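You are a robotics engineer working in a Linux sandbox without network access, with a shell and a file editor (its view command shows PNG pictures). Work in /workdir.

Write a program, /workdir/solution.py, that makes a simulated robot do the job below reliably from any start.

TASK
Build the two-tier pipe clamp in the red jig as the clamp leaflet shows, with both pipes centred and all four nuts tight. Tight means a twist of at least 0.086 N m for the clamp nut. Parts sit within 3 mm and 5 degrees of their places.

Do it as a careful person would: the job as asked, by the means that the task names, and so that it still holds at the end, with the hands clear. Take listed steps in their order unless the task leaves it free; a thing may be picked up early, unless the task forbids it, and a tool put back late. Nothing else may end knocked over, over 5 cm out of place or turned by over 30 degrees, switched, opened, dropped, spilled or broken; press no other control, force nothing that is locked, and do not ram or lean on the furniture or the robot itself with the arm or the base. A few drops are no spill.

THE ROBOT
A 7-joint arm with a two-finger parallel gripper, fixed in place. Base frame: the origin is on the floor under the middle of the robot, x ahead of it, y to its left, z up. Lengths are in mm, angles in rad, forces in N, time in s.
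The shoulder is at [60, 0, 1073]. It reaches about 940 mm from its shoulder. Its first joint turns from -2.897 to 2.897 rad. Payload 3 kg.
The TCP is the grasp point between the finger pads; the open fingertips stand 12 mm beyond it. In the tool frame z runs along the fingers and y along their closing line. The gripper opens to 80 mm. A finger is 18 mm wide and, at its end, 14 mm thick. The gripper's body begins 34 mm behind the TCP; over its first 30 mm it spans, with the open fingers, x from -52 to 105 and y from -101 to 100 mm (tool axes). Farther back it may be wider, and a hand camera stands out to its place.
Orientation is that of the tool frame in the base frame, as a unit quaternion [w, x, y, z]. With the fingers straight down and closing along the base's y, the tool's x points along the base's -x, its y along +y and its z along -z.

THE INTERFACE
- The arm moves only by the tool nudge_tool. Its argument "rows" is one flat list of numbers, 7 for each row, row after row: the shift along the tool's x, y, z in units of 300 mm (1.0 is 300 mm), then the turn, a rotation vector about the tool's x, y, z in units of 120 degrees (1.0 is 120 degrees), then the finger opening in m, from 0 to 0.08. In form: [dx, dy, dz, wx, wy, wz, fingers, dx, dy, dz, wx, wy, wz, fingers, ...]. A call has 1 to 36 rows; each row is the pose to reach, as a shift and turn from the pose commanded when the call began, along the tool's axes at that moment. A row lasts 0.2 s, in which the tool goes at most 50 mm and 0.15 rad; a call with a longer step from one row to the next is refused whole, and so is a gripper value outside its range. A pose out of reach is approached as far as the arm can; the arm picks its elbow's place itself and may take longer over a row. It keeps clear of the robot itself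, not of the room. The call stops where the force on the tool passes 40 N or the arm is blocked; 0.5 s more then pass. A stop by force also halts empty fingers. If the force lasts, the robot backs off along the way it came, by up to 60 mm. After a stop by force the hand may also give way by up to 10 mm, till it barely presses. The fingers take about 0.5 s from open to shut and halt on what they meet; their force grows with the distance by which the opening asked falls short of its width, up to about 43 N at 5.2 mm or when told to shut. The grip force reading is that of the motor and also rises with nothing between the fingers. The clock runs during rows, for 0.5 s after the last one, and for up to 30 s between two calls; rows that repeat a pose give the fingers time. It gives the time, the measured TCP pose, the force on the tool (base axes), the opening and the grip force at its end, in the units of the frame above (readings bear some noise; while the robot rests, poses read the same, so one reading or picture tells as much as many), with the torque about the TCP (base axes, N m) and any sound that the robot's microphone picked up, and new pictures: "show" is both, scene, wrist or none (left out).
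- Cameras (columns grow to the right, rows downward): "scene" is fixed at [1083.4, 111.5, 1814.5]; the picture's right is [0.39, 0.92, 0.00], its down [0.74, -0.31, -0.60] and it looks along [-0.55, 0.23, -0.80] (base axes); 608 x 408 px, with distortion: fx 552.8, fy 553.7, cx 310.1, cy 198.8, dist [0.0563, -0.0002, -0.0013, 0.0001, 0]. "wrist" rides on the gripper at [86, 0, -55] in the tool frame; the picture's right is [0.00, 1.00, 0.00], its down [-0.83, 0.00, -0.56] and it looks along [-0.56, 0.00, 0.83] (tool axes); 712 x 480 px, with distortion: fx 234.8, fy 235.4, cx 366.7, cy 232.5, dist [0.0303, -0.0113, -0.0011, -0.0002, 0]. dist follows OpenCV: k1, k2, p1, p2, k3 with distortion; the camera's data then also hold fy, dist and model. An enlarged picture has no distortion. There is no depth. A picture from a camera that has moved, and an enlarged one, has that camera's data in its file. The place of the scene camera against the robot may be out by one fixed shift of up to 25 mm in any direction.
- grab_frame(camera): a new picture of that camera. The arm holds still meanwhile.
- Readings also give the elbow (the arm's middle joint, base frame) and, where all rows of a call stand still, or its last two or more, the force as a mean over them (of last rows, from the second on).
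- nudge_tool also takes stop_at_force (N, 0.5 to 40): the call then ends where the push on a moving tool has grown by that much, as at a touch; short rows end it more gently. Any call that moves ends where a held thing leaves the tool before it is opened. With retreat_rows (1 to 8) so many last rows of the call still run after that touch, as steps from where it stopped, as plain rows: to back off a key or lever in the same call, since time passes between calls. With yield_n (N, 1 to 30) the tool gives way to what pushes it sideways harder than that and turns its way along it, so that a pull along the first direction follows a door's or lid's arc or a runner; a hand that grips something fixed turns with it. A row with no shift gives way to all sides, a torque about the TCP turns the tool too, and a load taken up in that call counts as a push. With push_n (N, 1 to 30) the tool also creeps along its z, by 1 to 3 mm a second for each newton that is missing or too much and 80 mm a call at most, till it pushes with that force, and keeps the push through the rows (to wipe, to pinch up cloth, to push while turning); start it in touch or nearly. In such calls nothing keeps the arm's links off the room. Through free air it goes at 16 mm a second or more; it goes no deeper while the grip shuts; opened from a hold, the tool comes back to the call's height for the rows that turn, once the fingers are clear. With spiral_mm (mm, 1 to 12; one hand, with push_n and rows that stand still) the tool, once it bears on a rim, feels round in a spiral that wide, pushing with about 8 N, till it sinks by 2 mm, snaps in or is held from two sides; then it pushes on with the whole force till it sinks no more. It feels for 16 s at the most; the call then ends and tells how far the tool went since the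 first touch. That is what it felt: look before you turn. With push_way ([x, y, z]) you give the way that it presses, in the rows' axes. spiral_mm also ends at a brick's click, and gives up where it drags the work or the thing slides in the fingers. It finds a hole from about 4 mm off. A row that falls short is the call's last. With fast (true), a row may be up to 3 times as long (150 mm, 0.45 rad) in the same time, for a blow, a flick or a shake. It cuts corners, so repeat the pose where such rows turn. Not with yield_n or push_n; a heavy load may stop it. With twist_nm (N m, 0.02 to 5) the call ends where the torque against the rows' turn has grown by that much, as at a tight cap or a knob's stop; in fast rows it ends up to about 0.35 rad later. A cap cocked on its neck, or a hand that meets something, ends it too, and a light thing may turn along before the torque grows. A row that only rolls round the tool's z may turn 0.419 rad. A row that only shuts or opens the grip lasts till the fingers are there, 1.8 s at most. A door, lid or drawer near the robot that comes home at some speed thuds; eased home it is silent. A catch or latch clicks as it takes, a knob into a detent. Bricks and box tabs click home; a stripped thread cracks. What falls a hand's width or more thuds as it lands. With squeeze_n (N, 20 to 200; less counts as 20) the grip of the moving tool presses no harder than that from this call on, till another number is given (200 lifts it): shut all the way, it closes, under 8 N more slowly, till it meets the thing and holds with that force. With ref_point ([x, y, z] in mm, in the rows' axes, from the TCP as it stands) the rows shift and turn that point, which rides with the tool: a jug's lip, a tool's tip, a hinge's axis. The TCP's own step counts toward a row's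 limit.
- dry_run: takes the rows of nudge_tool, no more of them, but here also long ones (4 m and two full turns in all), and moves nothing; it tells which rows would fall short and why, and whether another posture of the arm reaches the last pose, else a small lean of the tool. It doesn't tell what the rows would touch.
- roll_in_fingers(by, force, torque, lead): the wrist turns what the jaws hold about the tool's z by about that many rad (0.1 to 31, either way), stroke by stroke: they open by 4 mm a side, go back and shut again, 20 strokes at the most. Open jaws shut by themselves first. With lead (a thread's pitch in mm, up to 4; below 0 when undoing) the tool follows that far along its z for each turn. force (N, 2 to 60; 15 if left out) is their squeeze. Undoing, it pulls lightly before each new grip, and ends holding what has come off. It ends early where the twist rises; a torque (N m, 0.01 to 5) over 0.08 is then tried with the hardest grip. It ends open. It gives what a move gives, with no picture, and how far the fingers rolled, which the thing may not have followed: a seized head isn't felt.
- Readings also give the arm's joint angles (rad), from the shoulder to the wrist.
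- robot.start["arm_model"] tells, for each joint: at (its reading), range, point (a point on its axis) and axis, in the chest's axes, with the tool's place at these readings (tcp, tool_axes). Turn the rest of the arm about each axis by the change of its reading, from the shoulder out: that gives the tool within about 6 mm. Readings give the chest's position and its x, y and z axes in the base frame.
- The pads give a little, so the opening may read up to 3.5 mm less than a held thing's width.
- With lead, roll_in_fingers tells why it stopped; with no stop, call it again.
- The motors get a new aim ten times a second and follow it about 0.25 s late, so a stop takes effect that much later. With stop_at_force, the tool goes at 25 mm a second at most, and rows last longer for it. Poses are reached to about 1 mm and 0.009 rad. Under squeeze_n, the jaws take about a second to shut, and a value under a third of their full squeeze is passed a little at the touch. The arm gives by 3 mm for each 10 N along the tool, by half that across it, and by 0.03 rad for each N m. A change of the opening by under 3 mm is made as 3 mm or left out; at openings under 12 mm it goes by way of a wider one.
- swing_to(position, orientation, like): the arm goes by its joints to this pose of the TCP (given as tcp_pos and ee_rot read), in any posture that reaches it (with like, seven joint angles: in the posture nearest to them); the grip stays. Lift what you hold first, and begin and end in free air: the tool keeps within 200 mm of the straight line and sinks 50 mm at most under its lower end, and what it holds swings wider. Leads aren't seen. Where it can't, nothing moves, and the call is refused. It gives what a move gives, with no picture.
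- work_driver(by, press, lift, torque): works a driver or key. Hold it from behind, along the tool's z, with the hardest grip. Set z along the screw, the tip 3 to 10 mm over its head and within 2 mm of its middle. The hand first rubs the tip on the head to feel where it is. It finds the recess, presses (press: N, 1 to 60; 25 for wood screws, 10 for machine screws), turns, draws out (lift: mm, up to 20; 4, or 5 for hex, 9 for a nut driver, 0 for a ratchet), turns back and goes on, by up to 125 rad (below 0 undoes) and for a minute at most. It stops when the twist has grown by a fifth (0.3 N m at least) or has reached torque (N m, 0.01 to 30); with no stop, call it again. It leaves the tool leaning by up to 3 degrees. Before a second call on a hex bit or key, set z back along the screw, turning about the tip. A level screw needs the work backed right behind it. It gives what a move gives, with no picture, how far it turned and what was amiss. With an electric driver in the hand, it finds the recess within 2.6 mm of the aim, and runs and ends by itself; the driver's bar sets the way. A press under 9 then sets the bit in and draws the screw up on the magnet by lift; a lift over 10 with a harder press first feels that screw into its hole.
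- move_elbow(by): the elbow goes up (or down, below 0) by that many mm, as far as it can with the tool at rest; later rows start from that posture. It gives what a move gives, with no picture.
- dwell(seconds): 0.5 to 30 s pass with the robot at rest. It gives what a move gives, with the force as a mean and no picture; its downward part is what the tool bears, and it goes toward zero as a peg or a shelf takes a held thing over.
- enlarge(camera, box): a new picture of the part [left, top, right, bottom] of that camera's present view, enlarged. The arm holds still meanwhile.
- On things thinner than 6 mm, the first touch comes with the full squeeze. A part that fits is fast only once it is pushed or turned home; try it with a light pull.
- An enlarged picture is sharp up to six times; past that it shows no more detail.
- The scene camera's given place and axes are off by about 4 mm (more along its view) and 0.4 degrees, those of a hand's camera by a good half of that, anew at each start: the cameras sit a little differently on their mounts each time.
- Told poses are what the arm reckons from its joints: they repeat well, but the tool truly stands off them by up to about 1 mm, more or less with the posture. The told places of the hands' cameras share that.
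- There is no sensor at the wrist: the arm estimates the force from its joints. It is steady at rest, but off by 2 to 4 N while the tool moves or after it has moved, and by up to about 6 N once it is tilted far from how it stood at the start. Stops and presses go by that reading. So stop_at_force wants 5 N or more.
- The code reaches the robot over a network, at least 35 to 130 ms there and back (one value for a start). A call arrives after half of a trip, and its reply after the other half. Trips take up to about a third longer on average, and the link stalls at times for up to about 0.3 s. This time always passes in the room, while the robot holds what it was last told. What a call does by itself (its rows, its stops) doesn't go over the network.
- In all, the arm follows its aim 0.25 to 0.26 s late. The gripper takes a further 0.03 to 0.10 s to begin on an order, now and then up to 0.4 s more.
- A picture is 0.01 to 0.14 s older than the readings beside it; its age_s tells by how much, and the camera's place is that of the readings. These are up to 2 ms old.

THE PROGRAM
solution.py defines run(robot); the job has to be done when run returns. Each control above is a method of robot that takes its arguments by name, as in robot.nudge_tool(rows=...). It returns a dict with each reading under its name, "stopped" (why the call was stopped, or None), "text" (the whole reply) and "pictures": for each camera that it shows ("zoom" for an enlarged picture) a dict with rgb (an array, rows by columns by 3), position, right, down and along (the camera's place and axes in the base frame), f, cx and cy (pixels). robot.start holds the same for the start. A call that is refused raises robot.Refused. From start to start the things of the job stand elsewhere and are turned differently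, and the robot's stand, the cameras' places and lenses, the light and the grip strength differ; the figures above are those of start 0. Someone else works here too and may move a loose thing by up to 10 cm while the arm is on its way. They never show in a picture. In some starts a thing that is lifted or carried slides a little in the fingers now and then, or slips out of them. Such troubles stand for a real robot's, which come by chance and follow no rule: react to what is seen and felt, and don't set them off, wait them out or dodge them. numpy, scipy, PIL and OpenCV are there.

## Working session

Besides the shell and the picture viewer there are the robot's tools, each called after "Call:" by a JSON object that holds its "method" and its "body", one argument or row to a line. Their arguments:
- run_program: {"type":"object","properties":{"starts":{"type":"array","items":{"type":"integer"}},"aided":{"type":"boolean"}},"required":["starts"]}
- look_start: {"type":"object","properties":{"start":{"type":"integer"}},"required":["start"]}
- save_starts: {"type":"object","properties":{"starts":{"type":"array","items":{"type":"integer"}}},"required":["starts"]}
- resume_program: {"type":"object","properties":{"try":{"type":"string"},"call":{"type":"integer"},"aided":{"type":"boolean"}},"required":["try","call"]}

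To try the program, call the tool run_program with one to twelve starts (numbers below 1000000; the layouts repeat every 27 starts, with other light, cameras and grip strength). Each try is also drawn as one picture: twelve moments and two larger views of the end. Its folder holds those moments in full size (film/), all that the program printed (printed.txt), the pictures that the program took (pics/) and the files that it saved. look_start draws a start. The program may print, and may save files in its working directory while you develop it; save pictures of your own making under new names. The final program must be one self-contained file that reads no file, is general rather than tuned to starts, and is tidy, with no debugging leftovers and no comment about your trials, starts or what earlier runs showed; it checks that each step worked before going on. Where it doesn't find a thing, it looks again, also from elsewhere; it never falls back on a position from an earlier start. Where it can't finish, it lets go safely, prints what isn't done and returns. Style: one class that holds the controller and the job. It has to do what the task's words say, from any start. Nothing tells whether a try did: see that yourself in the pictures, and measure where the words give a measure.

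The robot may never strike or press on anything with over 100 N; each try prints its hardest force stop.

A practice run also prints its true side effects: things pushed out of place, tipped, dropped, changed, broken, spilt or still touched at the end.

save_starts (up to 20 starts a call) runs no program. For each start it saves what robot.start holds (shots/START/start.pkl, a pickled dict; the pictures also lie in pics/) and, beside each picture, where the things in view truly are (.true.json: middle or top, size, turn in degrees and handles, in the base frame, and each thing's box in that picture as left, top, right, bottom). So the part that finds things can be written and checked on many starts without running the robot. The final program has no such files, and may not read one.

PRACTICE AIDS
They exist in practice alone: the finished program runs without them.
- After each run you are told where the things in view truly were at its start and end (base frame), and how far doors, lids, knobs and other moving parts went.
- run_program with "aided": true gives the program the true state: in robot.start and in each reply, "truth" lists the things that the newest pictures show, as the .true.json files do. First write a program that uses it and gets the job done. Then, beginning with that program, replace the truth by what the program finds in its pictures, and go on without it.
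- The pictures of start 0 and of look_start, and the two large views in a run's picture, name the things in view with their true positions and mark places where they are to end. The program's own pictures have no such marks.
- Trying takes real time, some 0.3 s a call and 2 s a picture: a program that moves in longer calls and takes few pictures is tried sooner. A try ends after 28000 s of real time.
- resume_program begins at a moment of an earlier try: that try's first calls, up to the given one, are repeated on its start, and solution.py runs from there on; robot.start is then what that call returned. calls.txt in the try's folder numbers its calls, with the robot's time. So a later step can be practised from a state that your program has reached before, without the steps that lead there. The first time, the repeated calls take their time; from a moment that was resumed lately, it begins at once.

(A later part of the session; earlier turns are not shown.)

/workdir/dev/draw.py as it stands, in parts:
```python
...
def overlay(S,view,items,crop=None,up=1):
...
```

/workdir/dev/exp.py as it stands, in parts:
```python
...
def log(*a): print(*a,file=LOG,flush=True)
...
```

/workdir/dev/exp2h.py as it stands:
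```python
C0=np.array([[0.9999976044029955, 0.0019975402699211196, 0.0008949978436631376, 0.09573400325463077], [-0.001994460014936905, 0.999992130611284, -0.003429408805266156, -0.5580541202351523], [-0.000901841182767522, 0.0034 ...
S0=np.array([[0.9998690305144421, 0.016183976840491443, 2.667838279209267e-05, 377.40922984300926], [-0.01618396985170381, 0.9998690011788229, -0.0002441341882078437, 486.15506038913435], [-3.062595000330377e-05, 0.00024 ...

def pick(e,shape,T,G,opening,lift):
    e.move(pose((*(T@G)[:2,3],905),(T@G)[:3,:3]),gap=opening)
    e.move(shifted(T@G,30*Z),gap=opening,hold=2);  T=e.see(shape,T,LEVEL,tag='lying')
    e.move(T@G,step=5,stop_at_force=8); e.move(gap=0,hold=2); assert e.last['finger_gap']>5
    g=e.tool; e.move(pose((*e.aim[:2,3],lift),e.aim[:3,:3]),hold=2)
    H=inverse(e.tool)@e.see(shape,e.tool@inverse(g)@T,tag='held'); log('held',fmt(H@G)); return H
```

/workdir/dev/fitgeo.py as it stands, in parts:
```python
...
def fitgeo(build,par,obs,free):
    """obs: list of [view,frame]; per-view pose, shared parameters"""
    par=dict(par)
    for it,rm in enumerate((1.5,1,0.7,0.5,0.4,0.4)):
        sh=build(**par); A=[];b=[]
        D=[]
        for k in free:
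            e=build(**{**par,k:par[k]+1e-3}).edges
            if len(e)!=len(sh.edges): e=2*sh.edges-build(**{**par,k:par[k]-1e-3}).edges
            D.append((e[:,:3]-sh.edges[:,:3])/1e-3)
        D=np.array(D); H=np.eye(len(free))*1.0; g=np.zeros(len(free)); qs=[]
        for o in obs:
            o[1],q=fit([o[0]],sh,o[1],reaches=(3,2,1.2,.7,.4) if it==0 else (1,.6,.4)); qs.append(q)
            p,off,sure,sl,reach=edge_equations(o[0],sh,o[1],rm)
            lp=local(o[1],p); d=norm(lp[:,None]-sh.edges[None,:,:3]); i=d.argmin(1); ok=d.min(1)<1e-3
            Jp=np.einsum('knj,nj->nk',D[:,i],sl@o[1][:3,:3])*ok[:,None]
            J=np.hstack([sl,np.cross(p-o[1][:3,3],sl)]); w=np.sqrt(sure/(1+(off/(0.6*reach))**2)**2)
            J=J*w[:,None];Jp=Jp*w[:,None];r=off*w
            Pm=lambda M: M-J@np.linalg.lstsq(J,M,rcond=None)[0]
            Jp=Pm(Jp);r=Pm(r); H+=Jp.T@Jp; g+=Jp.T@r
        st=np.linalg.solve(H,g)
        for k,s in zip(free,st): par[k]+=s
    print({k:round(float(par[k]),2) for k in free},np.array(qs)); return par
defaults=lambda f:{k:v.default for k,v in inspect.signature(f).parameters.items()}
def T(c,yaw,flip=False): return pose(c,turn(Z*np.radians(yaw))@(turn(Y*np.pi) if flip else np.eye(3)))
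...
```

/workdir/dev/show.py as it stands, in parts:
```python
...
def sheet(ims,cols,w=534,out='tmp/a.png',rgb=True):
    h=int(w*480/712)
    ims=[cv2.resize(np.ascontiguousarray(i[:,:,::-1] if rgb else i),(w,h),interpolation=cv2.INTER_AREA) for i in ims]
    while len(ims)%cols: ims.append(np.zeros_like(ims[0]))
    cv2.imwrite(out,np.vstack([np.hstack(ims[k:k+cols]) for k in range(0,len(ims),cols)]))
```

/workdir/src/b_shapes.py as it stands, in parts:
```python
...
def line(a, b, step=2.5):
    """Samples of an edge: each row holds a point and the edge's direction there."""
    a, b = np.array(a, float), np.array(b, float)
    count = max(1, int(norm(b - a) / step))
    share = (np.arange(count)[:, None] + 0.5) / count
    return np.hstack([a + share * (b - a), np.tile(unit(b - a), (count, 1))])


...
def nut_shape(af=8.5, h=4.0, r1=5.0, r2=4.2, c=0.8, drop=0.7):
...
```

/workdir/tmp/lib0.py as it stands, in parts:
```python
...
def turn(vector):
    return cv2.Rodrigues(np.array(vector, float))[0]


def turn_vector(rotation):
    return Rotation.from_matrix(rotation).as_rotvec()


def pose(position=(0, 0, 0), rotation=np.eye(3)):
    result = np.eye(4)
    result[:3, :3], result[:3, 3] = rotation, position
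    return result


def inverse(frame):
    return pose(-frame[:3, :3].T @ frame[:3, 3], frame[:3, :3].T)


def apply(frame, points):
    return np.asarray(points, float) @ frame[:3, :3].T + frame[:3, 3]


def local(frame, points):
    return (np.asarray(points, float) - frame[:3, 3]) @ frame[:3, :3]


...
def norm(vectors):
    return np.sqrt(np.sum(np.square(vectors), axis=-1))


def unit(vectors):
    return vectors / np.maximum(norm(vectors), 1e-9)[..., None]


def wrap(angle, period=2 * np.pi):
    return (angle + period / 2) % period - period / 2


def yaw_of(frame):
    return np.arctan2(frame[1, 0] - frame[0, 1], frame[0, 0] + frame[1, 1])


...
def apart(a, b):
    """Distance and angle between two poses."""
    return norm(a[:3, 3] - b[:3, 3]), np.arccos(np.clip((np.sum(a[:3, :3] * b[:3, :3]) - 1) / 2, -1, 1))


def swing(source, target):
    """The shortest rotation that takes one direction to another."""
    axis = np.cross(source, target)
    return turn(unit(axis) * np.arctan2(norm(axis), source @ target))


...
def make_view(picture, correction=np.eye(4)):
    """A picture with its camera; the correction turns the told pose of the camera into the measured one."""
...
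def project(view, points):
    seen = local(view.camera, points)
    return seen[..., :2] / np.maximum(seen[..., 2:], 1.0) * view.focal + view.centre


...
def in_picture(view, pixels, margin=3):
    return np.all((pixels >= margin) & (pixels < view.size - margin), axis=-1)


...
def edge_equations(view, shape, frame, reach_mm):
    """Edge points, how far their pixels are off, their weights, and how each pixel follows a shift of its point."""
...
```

```bash
cd /workdir; grep -A100 "nut lying" runs/011_start2/log.txt | sed 's/| chest position.*\]\]//; s/| elbow[^|]*//; s/| joint angles[^|]*//' | cut -c1-520
```

```text
see 4 nut lying [703.7  375.38 744.43] r[ 0.   -0.   79.54] d [ 0.7  -0.62  0.43] 0.62
  mv [703.7  375.38 754.93] err [ 0.3   0.62 -0.23] [ 1.27 -1.54  2.86] [-0.3, -0.1, 0.9] 36.4 0.0 
  mv [703.7  375.38 754.93] err [ 0.3   0.62 -0.13] [ 1.27 -1.54  2.86] [-0.1, 0.0, 1.1] 18.4 27.4 
  mv [703.7  375.38 905.  ] err [-0.3   0.92  0.2 ] [ 1.27 -1.54  1.32] [1.0, -0.9, -0.3] 18.4 28.3 
see 5 nut held [703.74 375.65 894.42] r[ 0.3   0.01 79.51] d [ 0.64 -0.03 -0.41] 0.62
held [ 0.61 -0.49  0.28] r[-0.29 -0.08  0.1 ]
  mv [326.53 465.03 904.37] err [-0.33 -0.23 -0.27] [ 2.47 -1.86  0.27] [0.7, -0.7, -0.5] 18.4 28.2 
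  mv [326.53 465.03 889.37] err [-0.23 -0.33 -0.37] [ 4.28 -1.3  -0.88] [-0.2, 0.9, 1.3] 18.4 27.4 
see 6 nut held [326.81 464.29 878.26] r[ 0.5  -0.36 92.93] d [0.03 0.11 0.04] 0.68
see 7 stud plate hover [377.88 486.82 814.43] r[  0.01  -0.01 178.94] d [ 0.47  0.67 -0.17] 0.6
  mv [327.2  465.98 881.54] err [-0.4  -0.38 -0.34] [ 4.28 -1.3  -0.88] [0.1, -0.6, 1.3] 18.4 28.0 
  STOP clock: 337.5 | tcp_pos: [326.7, 465.5, 876.4] | ee_rot: [-0.002, 0.726, -0.688, -0.001] | wrist_force: [0.6, -0.9, 2.1] | ft_torque: [0.02, -0.02, 0.08] | finger_gap: 18.4 | grip_force: 28.3 | joints allow a turn about the tool's z o
  mv [327.2  465.98 871.54] err [-0.5  -0.48  4.86] [ 4.28 -1.3  -0.88] [0.6, -0.9, 2.1] 18.4 28.3 
nut over tip [ 0.27  0.16 -0.77]
see 8 nut on [327.46 464.98 865.46] r[ 0.24 -0.08 92.93] d [ 0.25 -0.1  -0.2 ] 0.68
clock: 363.6 | tcp_pos: [326.3, 464.9, 875.9] | ee_rot: [-0.001, 0.816, -0.579, -0.002] | wrist_force: [-0.3, -1.4, -0.1] | mean force: [-0.18, -1.27, -0.18] | ft_torque: [0.1, -0.02, -0.11] | finger_gap: 29.5 | grip_force: 0.0 | fingers rolled: 6.004 | strokes: 4 None
see 9 nut rolled [327.24 464.64 864.14] r[ 0.14  0.16 -9.18] d [-0.23 -0.61 -1.26] 0.76
clock: 423.4 | tcp_pos: [326.6, 464.6, 872.7] | ee_rot: [0.005, 0.263, 0.965, 0.003] | wrist_force: [0.4, -1.4, 0.9] | mean force: [0.39, -1.23, 0.81] | ft_torque: [0.26, -0.11, 0.1] | finger_gap: 30.2 | grip_force: 0.1 | fingers rolled: 18.151 | strokes: 7 None
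see 10 nut rolled [328.33 464.69 861.98] r[-1.37  0.36  6.68] d [ 0.85 -0.56 -0.22] 0.25
clock: 464.5 | tcp_pos: [327.4, 464.7, 872.0] | ee_rot: [-0.005, 0.893, -0.45, 0.003] | wrist_force: [-0.9, -0.9, -0.1] | mean force: [-0.84, -0.92, -0.08] | ft_torque: [0.31, -0.21, 0.04] | finger_gap: 29.5 | grip_force: 0.1 | fingers rolled: 6.545 | strokes: 5 | stopped: the twist at the wrist rose to the torque asked for the twist at the wrist rose to the torque asked for
see 11 nut rolled [327.96 464.22 859.99] r[ -1.71  -7.32 -16.83] d [ 0.49 -1.03 -1.51] 0.45
  mv [327.4 464.7 915. ] err [-0.3  0.4 -0.4] [0. 0. 0.] [0.1, -0.8, -0.9] 29.5 0.1 
  mv [327.4 464.7 915. ] err [-0.3  0.6 -0.1] [ 4.19 -1.56 -1.36] [0.1, -1.3, 0.1] 29.5 0.0 
  mv [711. 338. 905.] err [-0.1 -0.3 -0.2] [ 2.74  0.68 -0.11] [-1.0, -0.4, 0.5] 36.4 0.0 
  mv [711.  338.  784.5] err [-0.5  0.2  0.1] [ 2.74  0.68 -1.82] [0.4, -0.8, -0.1] 36.4 0.0 
see 12 nut lying [712.47 337.63 744.41] r[  0.    -0.   117.52] d [ 1.47 -0.37  0.41] 0.7
  mv [712.47 337.63 754.91] err [-0.37 -0.03  0.69] [ 2.07  3.42 -1.76] [1.0, -1.1, 1.1] 36.4 0.0 
  mv [712.47 337.63 754.91] err [-0.37 -0.13  0.69] [ 2.07  3.42 -1.76] [1.1, -1.1, 1.2] 18.4 28.3 
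  mv [712.47 337.63 905.  ] err [-0.07 -0.03  0.5 ] [ 1.71 -1.04 -3.47] [0.7, 0.0, -0.2] 18.4 27.2 
see 13 nut held [713.11 337.48 893.85] r[  0.04  -0.13 117.36] d [ 0.29 -0.25 -0.46] 0.68
held [ 0.45 -0.56  1.15] r[-0.02 -0.03 -0.04]
  mv [327.2  509.87 905.25] err [-0.8   0.23  0.35] [ 3.09 -2.42 -1.57] [0.1, -1.1, -0.3] 18.4 27.3 
  mv [327.2  509.87 890.25] err [-0.5   0.33 -0.15] [ 2.9  -2.75 -0.88] [0.1, -1.2, 1.1] 18.4 27.7 
see 14 nut held [327.24 509.42 878.71] r[ 0.33 -0.21 93.16] d [-0.08 -0.39  0.26] 0.66
see 15 stud plate hover [377.95 486.94 814.68] r[  0.01  -0.02 179.07] d [0.54 0.78 0.09] 0.57
  mv [328.28 510.68 882.23] err [-0.38  0.92  0.37] [ 2.91 -2.75 -2.25] [0.2, -2.2, 0.7] 18.4 28.3 
  STOP clock: 484.0 | tcp_pos: [327.6, 511.6, 877.5] | ee_rot: [-0.002, 0.726, -0.688, 0.0] | wrist_force: [-0.3, -1.1, 1.9] | ft_torque: [0.18, -0.09, 0.06] | finger_gap: 18.4 | grip_force: 27.6 | joints allow a turn about the tool's z 
  mv [328.28 510.68 872.23] err [-0.68  0.92  5.27] [ 2.9  -2.75 -0.88] [-0.3, -1.1, 1.9] 18.4 27.6 
nut over tip [ 0.19 -0.58 -0.58]
see 16 nut on [328.38 510.37 865.89] r[ 0.25 -0.17 85.88] d [ 0.25 -0.45 -0.23] 0.69
clock: 510.3 | tcp_pos: [327.2, 510.8, 876.4] | ee_rot: [-0.001, 0.816, -0.579, 0.004] | wrist_force: [-1.0, -1.0, 0.5] | mean force: [-0.87, -0.99, 0.47] | ft_torque: [0.23, -0.27, 0.06] | finger_gap: 29.5 | grip_force: 0.0 | fingers rolled: 6.004 | strokes: 4 None
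see 17 nut rolled [328.16 510.49 864.46] r[  0.22   0.14 -18.39] d [-0.16  0.24 -1.44] 0.75
clock: 571.7 | tcp_pos: [327.9, 509.6, 871.4] | ee_rot: [-0.008, 0.581, 0.814, -0.003] | wrist_force: [0.6, -0.5, -0.4] | mean force: [0.37, -0.53, -0.17] | ft_torque: [0.11, -0.06, 0.21] | finger_gap: 29.5 | grip_force: 0.1 | fingers rolled: 18.85 | strokes: 7 None
see 18 nut rolled [326.88 510.56 859.82] r[  0.37  -0.01 -20.97] d [-1.43  0.31 -1.08] 0.68
clock: 606.9 | tcp_pos: [328.1, 510.1, 870.3] | ee_rot: [-0.006, 0.002, 1.0, 0.003] | wrist_force: [0.3, 0.0, -0.2] | mean force: [0.33, 0.02, -0.19] | ft_torque: [0.13, 0.0, 0.26] | finger_gap: 29.5 | grip_force: 0.1 | fingers rolled: 5.603 | strokes: 4 | stopped: the twist at the wrist rose to the torque asked for the twist at the wrist rose to the torque asked for
see 19 nut rolled [325.39 509.8  860.67] r[-5.05  1.34 -6.43] d [-2.93 -0.45  0.87] 0.34
  mv [328.1 510.1 915. ] err [0.2 0.2 0.7] [0. 0. 0.] [0.4, -0.5, -0.9] 29.5 0.0 
  mv [328.1 510.1 915. ] err [ 0.2 -0.2  0.2] [0.1  2.83 5.76] [1.1, -1.5, 0.9] 29.5 0.1 
```

```bash
cd /workdir
cat > tmp/t.py <<'E'
import sys; sys.path[:0]=['dev','tmp']
from fitgeo import *
exec(open('dev/exp2h.py').read())
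F=pickle.load(open('runs/009_start2/fingers.pkl','rb'))
def fing(gap,dx=0,dy=0,a0=8.7,a1=8.9,z0=11,zt=-7,yb0=9.5,yb1=9,yo0=14.3,yo1=14.5):
    g=gap/2
    def L(a,b,n=8):
        a=np.array(a,float);b=np.array(b,float); return line(a,b,norm(b-a)/(n+.5))
    e=[L((a0,g+3,z0),(a0,g+13,z0)),L((a0,g+yb0,z0),(a1,g+yb1,zt)),L((a0,g+yo0,z0),(a1,g+yo1,zt)),L((a1,g+3,zt),(a1,g+8,zt)),L((-a1,g+3,zt),(-a1,g+8,zt)),L((a1,g+yb1,zt),(-a1,g+yb1,zt))]
    e=np.vstack([x*np.tile([1,s,1],2) for x in e for s in (1,-1)])+[dx,dy,0,0,0,0]
    return Record(edges=e,rods=[],distance=lambda p:np.ones(p.shape[:-1]))
par=defaults(fing); del par['gap']; free=[k for k in par if k!='a0']
V=[make_view(f['pic'],C0) for f in F]
for rm in (3,2,1.5,1,.7,.5,.4):
    A=[];b=[]
    for v,f in zip(V,F):
        sh=fing(f['gap'],**par); p,off,sure,sl,reach=edge_equations(v,sh,f['tool'],rm)
        i=norm(local(f['tool'],p)[:,None]-sh.edges[None,:,:3]).argmin(1)
        D=np.array([(fing(f['gap'],**{**par,k:par[k]+1e-3}).edges-sh.edges)[i,:3]/1e-3 for k in free])
        w=np.sqrt(sure/(1+(off/(0.6*reach))**2)**2)
        A.append(np.einsum('knj,nj->nk',D,sl@f['tool'][:3,:3])*w[:,None]); b.append(off*w)
    A=np.vstack(A);b=np.concatenate(b); st=np.linalg.solve(A.T@A+np.eye(len(free))*3,A.T@b)
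    for k,s in zip(free,st): par[k]+=s
    par['a0']=par['a1']
print({k:round(float(v),2) for k,v in par.items()},b.std(),[f['gap'] for f in F])
ims=[overlay(S,v,[(fing(f['gap'],**par),f['tool'])]) for v,f in zip(V,F)][1:]
obs=[]
for n in (4,5,6,9,12,13,14,17):
    d=pickle.load(open(f'runs/011_start2/v{n:03d}.pkl','rb')); obs.append([make_view(d['pic'],d['C']),d['frame']])
p=defaults(nut_shape); p=fitgeo(nut_shape,p,obs,[k for k in p if k!='af'])
ims+=[overlay(S,o[0],[(nut_shape(**p),o[1])]) for o in (obs[2],)]
for n in (15,19):
    d=pickle.load(open(f'runs/011_start2/v{n:03d}.pkl','rb')); ims.append(d['pic']['rgb'])
for r,ns in ((12.5,(16,17,18,20)),):
    obs=[]
    for n in ns:
        d=pickle.load(open(f'runs/008_start2/v{n:03d}.pkl','rb')); obs.append([make_view(d['pic'],d['C']),d['frame']])
    fitgeo(pipe_shape,dict(name='',radius=r,wall=2),obs,['wall'])
sheet(ims,3,560)
E
python3 tmp/t.py
```

```text
{'dx': 1.83, 'dy': -0.62, 'a0': 9.63, 'a1': 9.63, 'z0': 8.42, 'zt': -7.72, 'yb0': 8.21, 'yb1': 7.56, 'yo0': 12.7, 'yo1': 13.11} 0.6485275047126164 [79.9, 79.9, 35.6, 0.0]
{'h': 4.01, 'r1': 5.26, 'r2': 4.57, 'c': 0.71, 'drop': 0.73} [0.83 0.81 0.86 0.91 0.93 0.89 0.86 0.89]
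{'wall': 2.16} [0.77 0.76 0.74 0.82]
```

View /workdir/tmp/a.png

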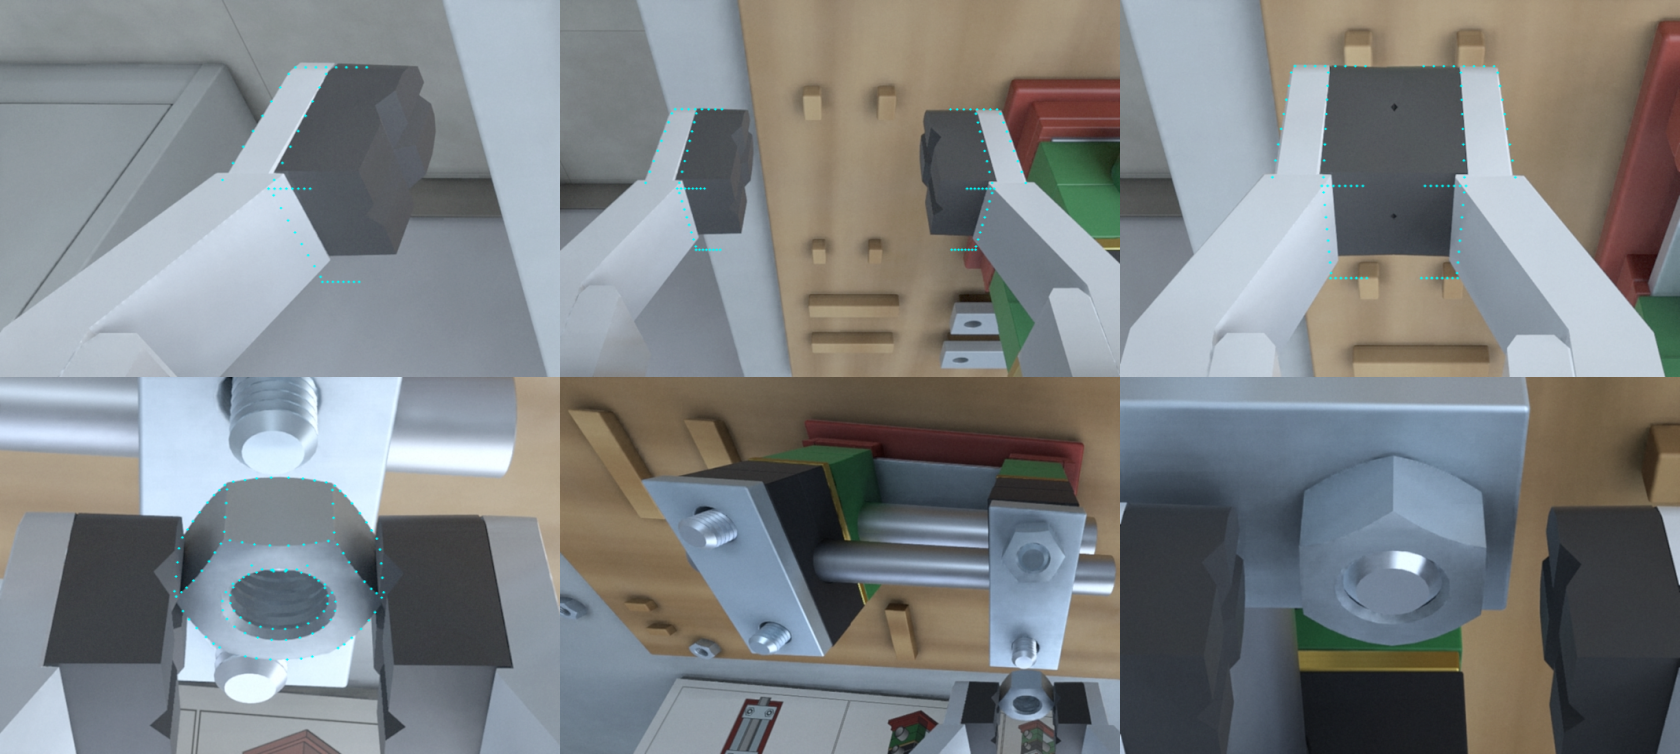

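```bash
cd /workdir; sed -i 's/a0=8.7,a1=8.9,z0=11,zt=-7,yb0=9.5,yb1=9,yo0=14.3,yo1=14.5/a0=8.6,a1=8.6,z0=11,zt=-5,yb0=8.5,yb1=8,yo0=13,yo1=13/; s/for rm in (3,2,1.5,1,.7,.5,.4)/for rm in (1.5,1,.7,.5,.4,.4,.3)/; /^obs=\[\]/,$d' tmp/t.py; echo "sheet(ims,3,450)" >> tmp/t.py; python3 tmp/t.py
cat > tmp/t2.py <<'E'
import sys; sys.path[:0]=['dev','tmp']
from fitgeo import *
import json
rows={}
for s in range(30):
    d=pickle.load(open(f'shots/{s}/start.pkl','rb')); t=json.load(open(f'shots/{s}/pics/000_scene.true.json'))['things']
    B=T(t[1]['centre'],t[1]['yaw'])@pose((0,-110,-807))
    for cam in ('scene','wrist'):
        v=make_view(d['pictures'][cam])
        for n,p in (('jig',np.array(t[0]['centre'])),('wood',apply(B,(240,-60,749))),('wood',apply(B,(0,-65,749))),('gold',apply(B,(195,-110,761))),('silver',apply(B,(195,-10,764))),('green',apply(B,(-135,-5,769))),('black',apply(B,(-195,100,765))),('table',apply(B,(320,200,740)))):
            px=project(v,p)
            if in_picture(v,px,10) and (cam=='scene' or px[1]<290) and local(v.camera,p)[2]>50:
                c=v.rgb[int(px[1]),int(px[0])].astype(float); l=np.log(c+8); rows.setdefault((n,cam),[]).append([c.mean(),l[0]-l[1],l[1]-l[2]])
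for k,r in sorted(rows.items()): print(k,len(r),np.percentile(r,[3,15,50,85,97],axis=0).T.round(2).tolist())
E
python3 tmp/t2.py
```

```text
{'dx': 1.66, 'dy': -0.55, 'a0': 8.64, 'a1': 8.64, 'z0': 9.37, 'zt': -5.46, 'yb0': 8.54, 'yb1': 7.52, 'yo0': 12.96, 'yo1': 13.01} 0.4827771548830713 [79.9, 79.9, 35.6, 0.0]
('black', 'scene') 30 [[17.03, 25.78, 57.5, 72.0, 89.64], [-0.08, -0.04, 0.0, 0.04, 0.16], [-0.17, -0.14, -0.06, -0.01, 0.23]]
('black', 'wrist') 14 [[43.18, 51.2, 59.33, 80.87, 91.17], [-0.11, -0.07, -0.04, -0.02, -0.0], [-0.15, -0.14, -0.08, -0.06, -0.05]]
('gold', 'scene') 30 [[42.69, 73.12, 117.33, 140.98, 175.97], [0.1, 0.12, 0.15, 0.2, 0.25], [0.48, 0.53, 0.61, 0.64, 0.66]]
('gold', 'wrist') 19 [[69.23, 74.97, 104.0, 165.57, 192.45], [0.06, 0.1, 0.14, 0.18, 0.2], [0.48, 0.55, 0.62, 0.64, 0.65]]
('green', 'scene') 30 [[22.84, 37.6, 78.67, 96.08, 116.06], [-0.74, -0.64, -0.53, -0.43, -0.36], [0.31, 0.33, 0.4, 0.5, 0.6]]
('green', 'wrist') 17 [[68.97, 70.93, 86.67, 104.6, 108.05], [-0.75, -0.73, -0.68, -0.58, -0.44], [0.29, 0.34, 0.45, 0.47, 0.52]]
('jig', 'scene') 30 [[55.39, 64.12, 81.5, 98.2, 113.72], [0.4, 0.51, 0.6, 0.73, 0.76], [-0.02, -0.01, 0.03, 0.06, 0.09]]
('jig', 'wrist') 17 [[62.0, 64.33, 75.33, 101.07, 113.03], [0.38, 0.54, 0.72, 0.77, 0.81], [-0.05, -0.0, 0.06, 0.1, 0.14]]
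('silver', 'scene') 30 [[71.1, 131.18, 168.67, 198.88, 209.03], [-0.13, -0.11, -0.07, -0.04, -0.01], [-0.13, -0.1, -0.07, -0.05, -0.03]]
('silver', 'wrist') 15 [[123.22, 131.53, 172.33, 213.0, 230.18], [-0.14, -0.12, -0.08, -0.05, -0.03], [-0.13, -0.11, -0.07, -0.05, -0.04]]
('table', 'scene') 30 [[87.38, 105.78, 121.0, 142.22, 153.32], [-0.08, -0.07, -0.04, -0.01, 0.01], [-0.1, -0.08, -0.03, -0.01, 0.0]]
('table', 'wrist') 9 [[106.29, 110.13, 121.67, 142.27, 148.47], [-0.07, -0.07, -0.03, -0.01, 0.01], [-0.06, -0.04, -0.02, -0.01, 0.01]]
('wood', 'scene') 60 [[69.59, 80.22, 99.0, 112.68, 124.92], [0.15, 0.17, 0.2, 0.24, 0.26], [0.21, 0.23, 0.27, 0.3, 0.32]]
('wood', 'wrist') 37 [[79.12, 87.13, 98.33, 117.8, 127.37], [0.14, 0.18, 0.21, 0.23, 0.23], [0.2, 0.23, 0.28, 0.3, 0.31]]
```

View /workdir/tmp/a.png

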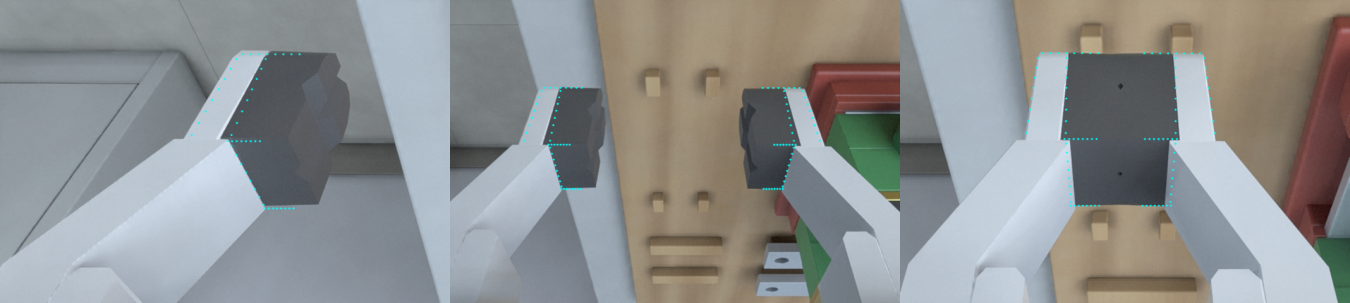

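```bash
cd /workdir; sed -i 's/a0=8.6,a1=8.6,z0=11,zt=-5,yb0=8.5,yb1=8,yo0=13,yo1=13/a0=8.5,a1=8.6,z0=11.,zt=-4.6,yb0=8.8,yb1=8.5,yo0=13.3,yo1=13.3,yc=7.7/; s/L((a1,g+yb1,zt),(-a1,g+yb1,zt))/L((a1,g+yc,zt),(-a1,g+yc,zt))/; s/for rm in (1.5,1,.7,.5,.4,.4,.3)/for rm in (1,1,.7,.7,.5,.5,.4,.4,.3,.3,.3)/; s/len(free))\*3/len(free))*.3/' tmp/t.py; python3 tmp/t.py; sed -i "s/if k!='a0'\]/]/; s/    par\['a0'\]=par\['a1'\]//" tmp/t.py; python3 tmp/t.py
```

```text
{'dx': 2.62, 'dy': -0.67, 'a0': 8.46, 'a1': 8.46, 'z0': 8.7, 'zt': -6.09, 'yb0': 8.07, 'yb1': 8.02, 'yo0': 12.91, 'yo1': 12.73, 'yc': 6.74} 0.5150765473624423 [79.9, 79.9, 35.6, 0.0]
{'dx': 2.72, 'dy': -0.65, 'a0': 7.54, 'a1': 8.48, 'z0': 9.38, 'zt': -6.12, 'yb0': 8.19, 'yb1': 8.01, 'yo0': 12.98, 'yo1': 12.86, 'yc': 6.72} 0.4555808452447083 [79.9, 79.9, 35.6, 0.0]
```

```bash
cd /workdir; cat > dev/collect.py <<'E'
import pickle
DOWN = np.diag([-1.0, 1, -1])
CORNERS = np.array(list(product((1, -1), repeat=3)))
def hand_pose(position, heading, lean=(0, 0, 0), pitch=0.0):
    return pose(position, turn(lean) @ turn(Z * heading) @ DOWN @ turn(Y * pitch))
class B:
    def __init__(self, robot):
        self.robot = robot; self.read(robot.start); self.aim = self.tool; self.opening = 80.0
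        self.wide = make_view(robot.start["pictures"]["wrist"])
        self.mount = inverse(self.tool) @ self.wide.told
        self.shoulder = np.add(robot.start["chest position"], robot.start["arm_model"]["point"][0])
        self.log=[]
    def read(self, reply):
        w, *xyz = reply["ee_rot"]
        self.reply, self.tool = reply, pose(reply["tcp_pos"], Rotation.from_quat([*xyz, w]).as_matrix())
    def bearing(self, point):
        return np.arctan2(*(point - self.shoulder)[1::-1])
    def wrist_turn(self, tool):
        return wrap(yaw_of(tool[:3, :3] @ DOWN) - self.bearing(tool[:3, 3]) - np.pi / 4)
    def stretch(self, tool):
        x, y, z = local(tool, self.shoulder)
        return np.hypot(z + 207, np.hypot(x, y) - 88)
    def between(self, a, b, step):
        heading = [self.wrist_turn(t) + self.bearing(t[:3, 3]) + np.pi / 4 for t in (a, b)]
        lean = [turn_vector(swing(Z, -t[:3, 2])) for t in (a, b)]
        angle = abs(heading[1] - heading[0]) + norm(lean[1] - lean[0])
        count = int(max(apart(a, b)[0] / step, angle / 0.145)) + 1
        return [hand_pose(*((1 - s) * p + s * q for p, q in ((a[:3, 3], b[:3, 3]), heading, lean)))
                for s in np.arange(1, count + 1) / count]
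    def move(self, target, opening=None, hold=1):
        if opening is not None: self.opening=opening
        path = self.between(self.aim, target, 45) + [target] * hold
        for k in range(0,len(path),20):
            rows=[]
            for p in path[k:k+20]:
                d=inverse(self.aim)@p; rows+=[*(d[:3,3]/300),*(turn_vector(d[:3,:3])/np.radians(120)),self.opening/1000]
            self.read(self.robot.nudge_tool(rows=[float(x) for x in rows])); self.aim=p
        self.log.append((target[:3,3],self.tool[:3,3]-target[:3,3],self.stretch(target),self.wrist_turn(target),self.reply['joint angles'],self.reply['stopped']))
        if apart(self.aim,self.tool)[0]>3: self.aim=self.tool
    def look(self, points):
        self.wide.camera = self.tool @ self.mount
        size = self.wide.size
        px = np.clip(project(self.wide, points), 0, size); low, high = px.min(0), px.max(0)
        span = size * np.clip(max((high - low) / size), 1 / 6, 1)
        corner = np.clip((low + high - span) / 2, 0, size - span)
        p=self.robot.enlarge(camera="wrist", box=[int(v) for v in (*corner, *(corner + span))])["pictures"]["zoom"]
        p['tool']=self.tool; p['q']=self.reply['joint angles']; return p
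    def viewpoint(self, point, distance, headings):
        outward = turn(Z * self.bearing(point)) @ X
        best = []
        for heading, lean, slant in product(headings, (0, 0.2, 0.4, 0.6, 0.8), (0, .15,.3,-.15,-.3)):
            tool = hand_pose((0, 0, 0), heading, np.cross(outward, Z) * lean, 0.22)
            sight = unit(tool[:3, :3] @ (-np.sin(0.22), 0, np.cos(0.22))+slant*outward)
            if not -0.32<(sight@tool[:3,0])<-0.12: continue
            tool[:3, 3] = point - distance * sight - tool[:3, :3] @ self.mount[:3, 3]
            if self.stretch(tool) < 700 and abs(self.wrist_turn(tool)) < 2.7 and norm((tool[:3, 3] - self.shoulder)[:2]) > 300:
                best.append((np.arccos(-sight[2]) + 0.05 * abs(self.wrist_turn(tool) - self.wrist_turn(self.aim)), tool))
        return min(best, key=lambda option: option[0])[1]
def run(robot):
    b=B(robot); t=robot.start['truth']; things=list(t)
    def note(r):
        for x in r or []:
            if not any(y['name']==x['name'] and np.linalg.norm(np.array(y['centre'])-x['centre'])<5 for y in things): things.append(x)
    def wide():
        r=robot.grab_frame(camera='wrist'); note(r.get('truth')); return r['pictures']['wrist']
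    TT=lambda x: pose(x['centre'],turn(Z*np.radians(x['yaw'])))
    jig=TT(t[0]); board=TT(t[1])@pose((0,-110,-58)); yaw=yaw_of(board); c=jig[:3,3]; az=b.bearing(c)
    out=dict(board=board,cal=[],tiles=[],wides=[],mount=b.mount)
    b.move(b.viewpoint(c,380,az+np.arange(-1.5,1.6,0.25))); out['first']=wide()
    for dy in (-1.3,0.6,2.5):
        b.move(hand_pose(c+170*Z,az+dy),0 if dy<0 else 80,2)
        if dy<0: out['finger']=b.look(apply(b.tool,CORNERS*(12,18,14)+3*Z)); b.move(b.aim,80)
        out['cal'].append(b.look(apply(jig,CORNERS*(84,50,17))))
    for x,y in ((-290,115),(0,115),(290,115),(290,-105),(0,-105),(-290,-105)):
        b.move(b.viewpoint(apply(board,(x,y,0)),300,yaw+np.array([-1,1])*np.pi/2))
        out['tiles'].append(b.look(apply(board,(x,y,0)+CORNERS*(165,122,0))))
        if x>=0 and y>0 or x>0: out['wides'].append(wide())
    out['things']=things; out['log']=b.log
    pickle.dump(out,open('data.pkl','wb'))
E
cat tmp/lib0.py dev/collect.py > solution.py
cat > dev/fake.py <<'E'
"""kinematics-only stand-in for the robot: catches plain bugs before a real try"""
import pickle, json, numpy as np, sys
from scipy.spatial.transform import Rotation as R
class Fake:
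    class Refused(Exception): pass
    def __init__(s,n):
        s.start=pickle.load(open(f'/workdir/shots/{n}/start.pkl','rb')); s.start['truth']=json.load(open(f'/workdir/shots/{n}/pics/000_scene.true.json'))['things']
        q=s.start['ee_rot']; s.p=np.array(s.start['tcp_pos']); s.R=R.from_quat([*q[1:],q[0]]); s.t=0
    def nudge_tool(s,rows,**k):
        r=np.array(rows).reshape(-1,7); assert len(r)<=36
        P=np.vstack([[0,0,0],r[:,:3]*300]); W=R.from_rotvec(np.vstack([[0,0,0],r[:,3:6]*np.radians(120)]))
        assert np.linalg.norm(np.diff(P,axis=0),axis=1).max()<=50 and (W[:-1].inv()*W[1:]).magnitude().max()<=0.15
        s.p=s.p+s.R.apply(P[-1]); s.R=s.R*W[-1]; q=s.R.as_quat(); s.t+=len(r)*.2+.6
        return {**s.start,'tcp_pos':list(s.p),'ee_rot':[q[3],*q[:3]]}
    def enlarge(s,camera,box): return {'pictures':{'zoom':dict(s.start['pictures']['wrist'])}}
    def grab_frame(s,camera): return s.start
E
cd tmp; python3 -c "
import sys; sys.path[:0]=['../dev','..']
import solution, fake
for n in range(27):
    f=fake.Fake(n)
    try: solution.run(f); print(n,round(f.t),end='; ')
    except Exception as e: print(n,repr(e))
"; rm -f data.pkl
```

```text
0 30; 1 33; 2 31; 3 29; 4 30; 5 30; 6 31; 7 29; 8 30; 9 29; 10 30; 11 30; 12 29; 13 27; 14 29; 15 30; 16 29; 17 31; 18 30; 19 30; 20 32; 21 25; 22 30; 23 30; 24 32; 25 30; 26 29; 
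```

```bash
cd /workdir && ls -la . src dev tmp runs
```

```text
.:
total 64
drwxr-xr-x  9 agent agent  4096 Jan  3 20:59 .
drwxr-xr-x 22 root  root   4096 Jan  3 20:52 ..
drwxr-xr-x  2 agent agent  4096 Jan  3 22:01 dev
drwxr-xr-x  2 agent agent  4096 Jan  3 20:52 pics
drwxr-xr-x 13 agent agent  4096 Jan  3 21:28 runs
drwxr-xr-x 32 agent agent  4096 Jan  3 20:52 shots
-rw-r--r--  1 agent agent 20959 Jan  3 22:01 solution.py
drwxr-xr-x  2 agent agent  4096 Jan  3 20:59 src
drwxr-xr-x  3 agent agent  4096 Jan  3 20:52 start0
drwxr-xr-x  2 agent agent  4096 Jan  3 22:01 tmp

dev:
total 72
drwxr-xr-x 2 agent agent 4096 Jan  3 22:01 .
drwxr-xr-x 9 agent agent 4096 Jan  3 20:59 ..
-rw-r--r-- 1 agent agent 2347 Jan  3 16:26 base.py
-rw-r--r-- 1 agent agent 4987 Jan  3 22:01 collect.py
-rw-r--r-- 1 agent agent  778 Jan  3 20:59 draw.py
-rw-r--r-- 1 agent agent 2645 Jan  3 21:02 exp.py
-rw-r--r-- 1 agent agent 3319 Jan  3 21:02 exp1.py
-rw-r--r-- 1 agent agent 2533 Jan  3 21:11 exp2.py
-rw-r--r-- 1 agent agent 1044 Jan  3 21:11 exp2h.py
-rw-r--r-- 1 agent agent 2106 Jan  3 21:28 exp3.py
-rw-r--r-- 1 agent agent 1112 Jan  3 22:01 fake.py
-rw-r--r-- 1 agent agent 2899 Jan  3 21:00 fitgeo.py
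-rw-r--r-- 1 agent agent  683 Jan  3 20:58 geo.py
-rw-r--r-- 1 agent agent  591 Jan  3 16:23 mont.py
-rw-r--r-- 1 agent agent  365 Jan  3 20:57 show.py
-rw-r--r-- 1 agent agent  545 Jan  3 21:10 showv.py
-rw-r--r-- 1 agent agent  748 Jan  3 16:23 truthrel.py

runs:
total 52
drwxr-xr-x 13 agent agent 4096 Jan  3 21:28 .
drwxr-xr-x  9 agent agent 4096 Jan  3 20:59 ..
drwxr-xr-x  3 agent agent 4096 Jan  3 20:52 002_start1
drwxr-xr-x  2 agent agent 4096 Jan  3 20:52 004_start1
drwxr-xr-x  2 agent agent 4096 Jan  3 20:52 005_start1
drwxr-xr-x  4 agent agent 4096 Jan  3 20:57 006_start0
drwxr-xr-x  4 agent agent 4096 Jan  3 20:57 006_start10
drwxr-xr-x  4 agent agent 4096 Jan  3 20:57 006_start3
drwxr-xr-x  4 agent agent 4096 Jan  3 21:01 007_start2
drwxr-xr-x  4 agent agent 4096 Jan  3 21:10 008_start2
drwxr-xr-x  4 agent agent 4096 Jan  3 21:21 009_start2
drwxr-xr-x  4 agent agent 4096 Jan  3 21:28 010_start2
drwxr-xr-x  4 agent agent 4096 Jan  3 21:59 011_start2

src:
total 32
drwxr-xr-x 2 agent agent 4096 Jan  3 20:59 .
drwxr-xr-x 9 agent agent 4096 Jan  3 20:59 ..
-rw-r--r-- 1 agent agent 2010 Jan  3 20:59 a_geometry.py
-rw-r--r-- 1 agent agent 5654 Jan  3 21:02 b_shapes.py
-rw-r--r-- 1 agent agent 8308 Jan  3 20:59 c_vision.py

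tmp:
total 14536
drwxr-xr-x 2 agent agent    4096 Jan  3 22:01 .
drwxr-xr-x 9 agent agent    4096 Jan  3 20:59 ..
-rw-r--r-- 1 agent agent  466758 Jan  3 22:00 a.png
-rw-r--r-- 1 agent agent 2683300 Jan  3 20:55 b.png
-rw-r--r-- 1 agent agent   15972 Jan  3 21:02 lib0.py
-rw-r--r-- 1 agent agent 2310583 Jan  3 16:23 m0.png
-rw-r--r-- 1 agent agent 2282486 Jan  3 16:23 m12.png
-rw-r--r-- 1 agent agent 2458524 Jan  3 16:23 m18.png
-rw-r--r-- 1 agent agent 2323200 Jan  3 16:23 m24.png
-rw-r--r-- 1 agent agent 2308516 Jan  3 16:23 m6.png
-rw-r--r-- 1 agent agent    1598 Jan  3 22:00 t.py
-rw-r--r-- 1 agent agent    1012 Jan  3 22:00 t2.py
```

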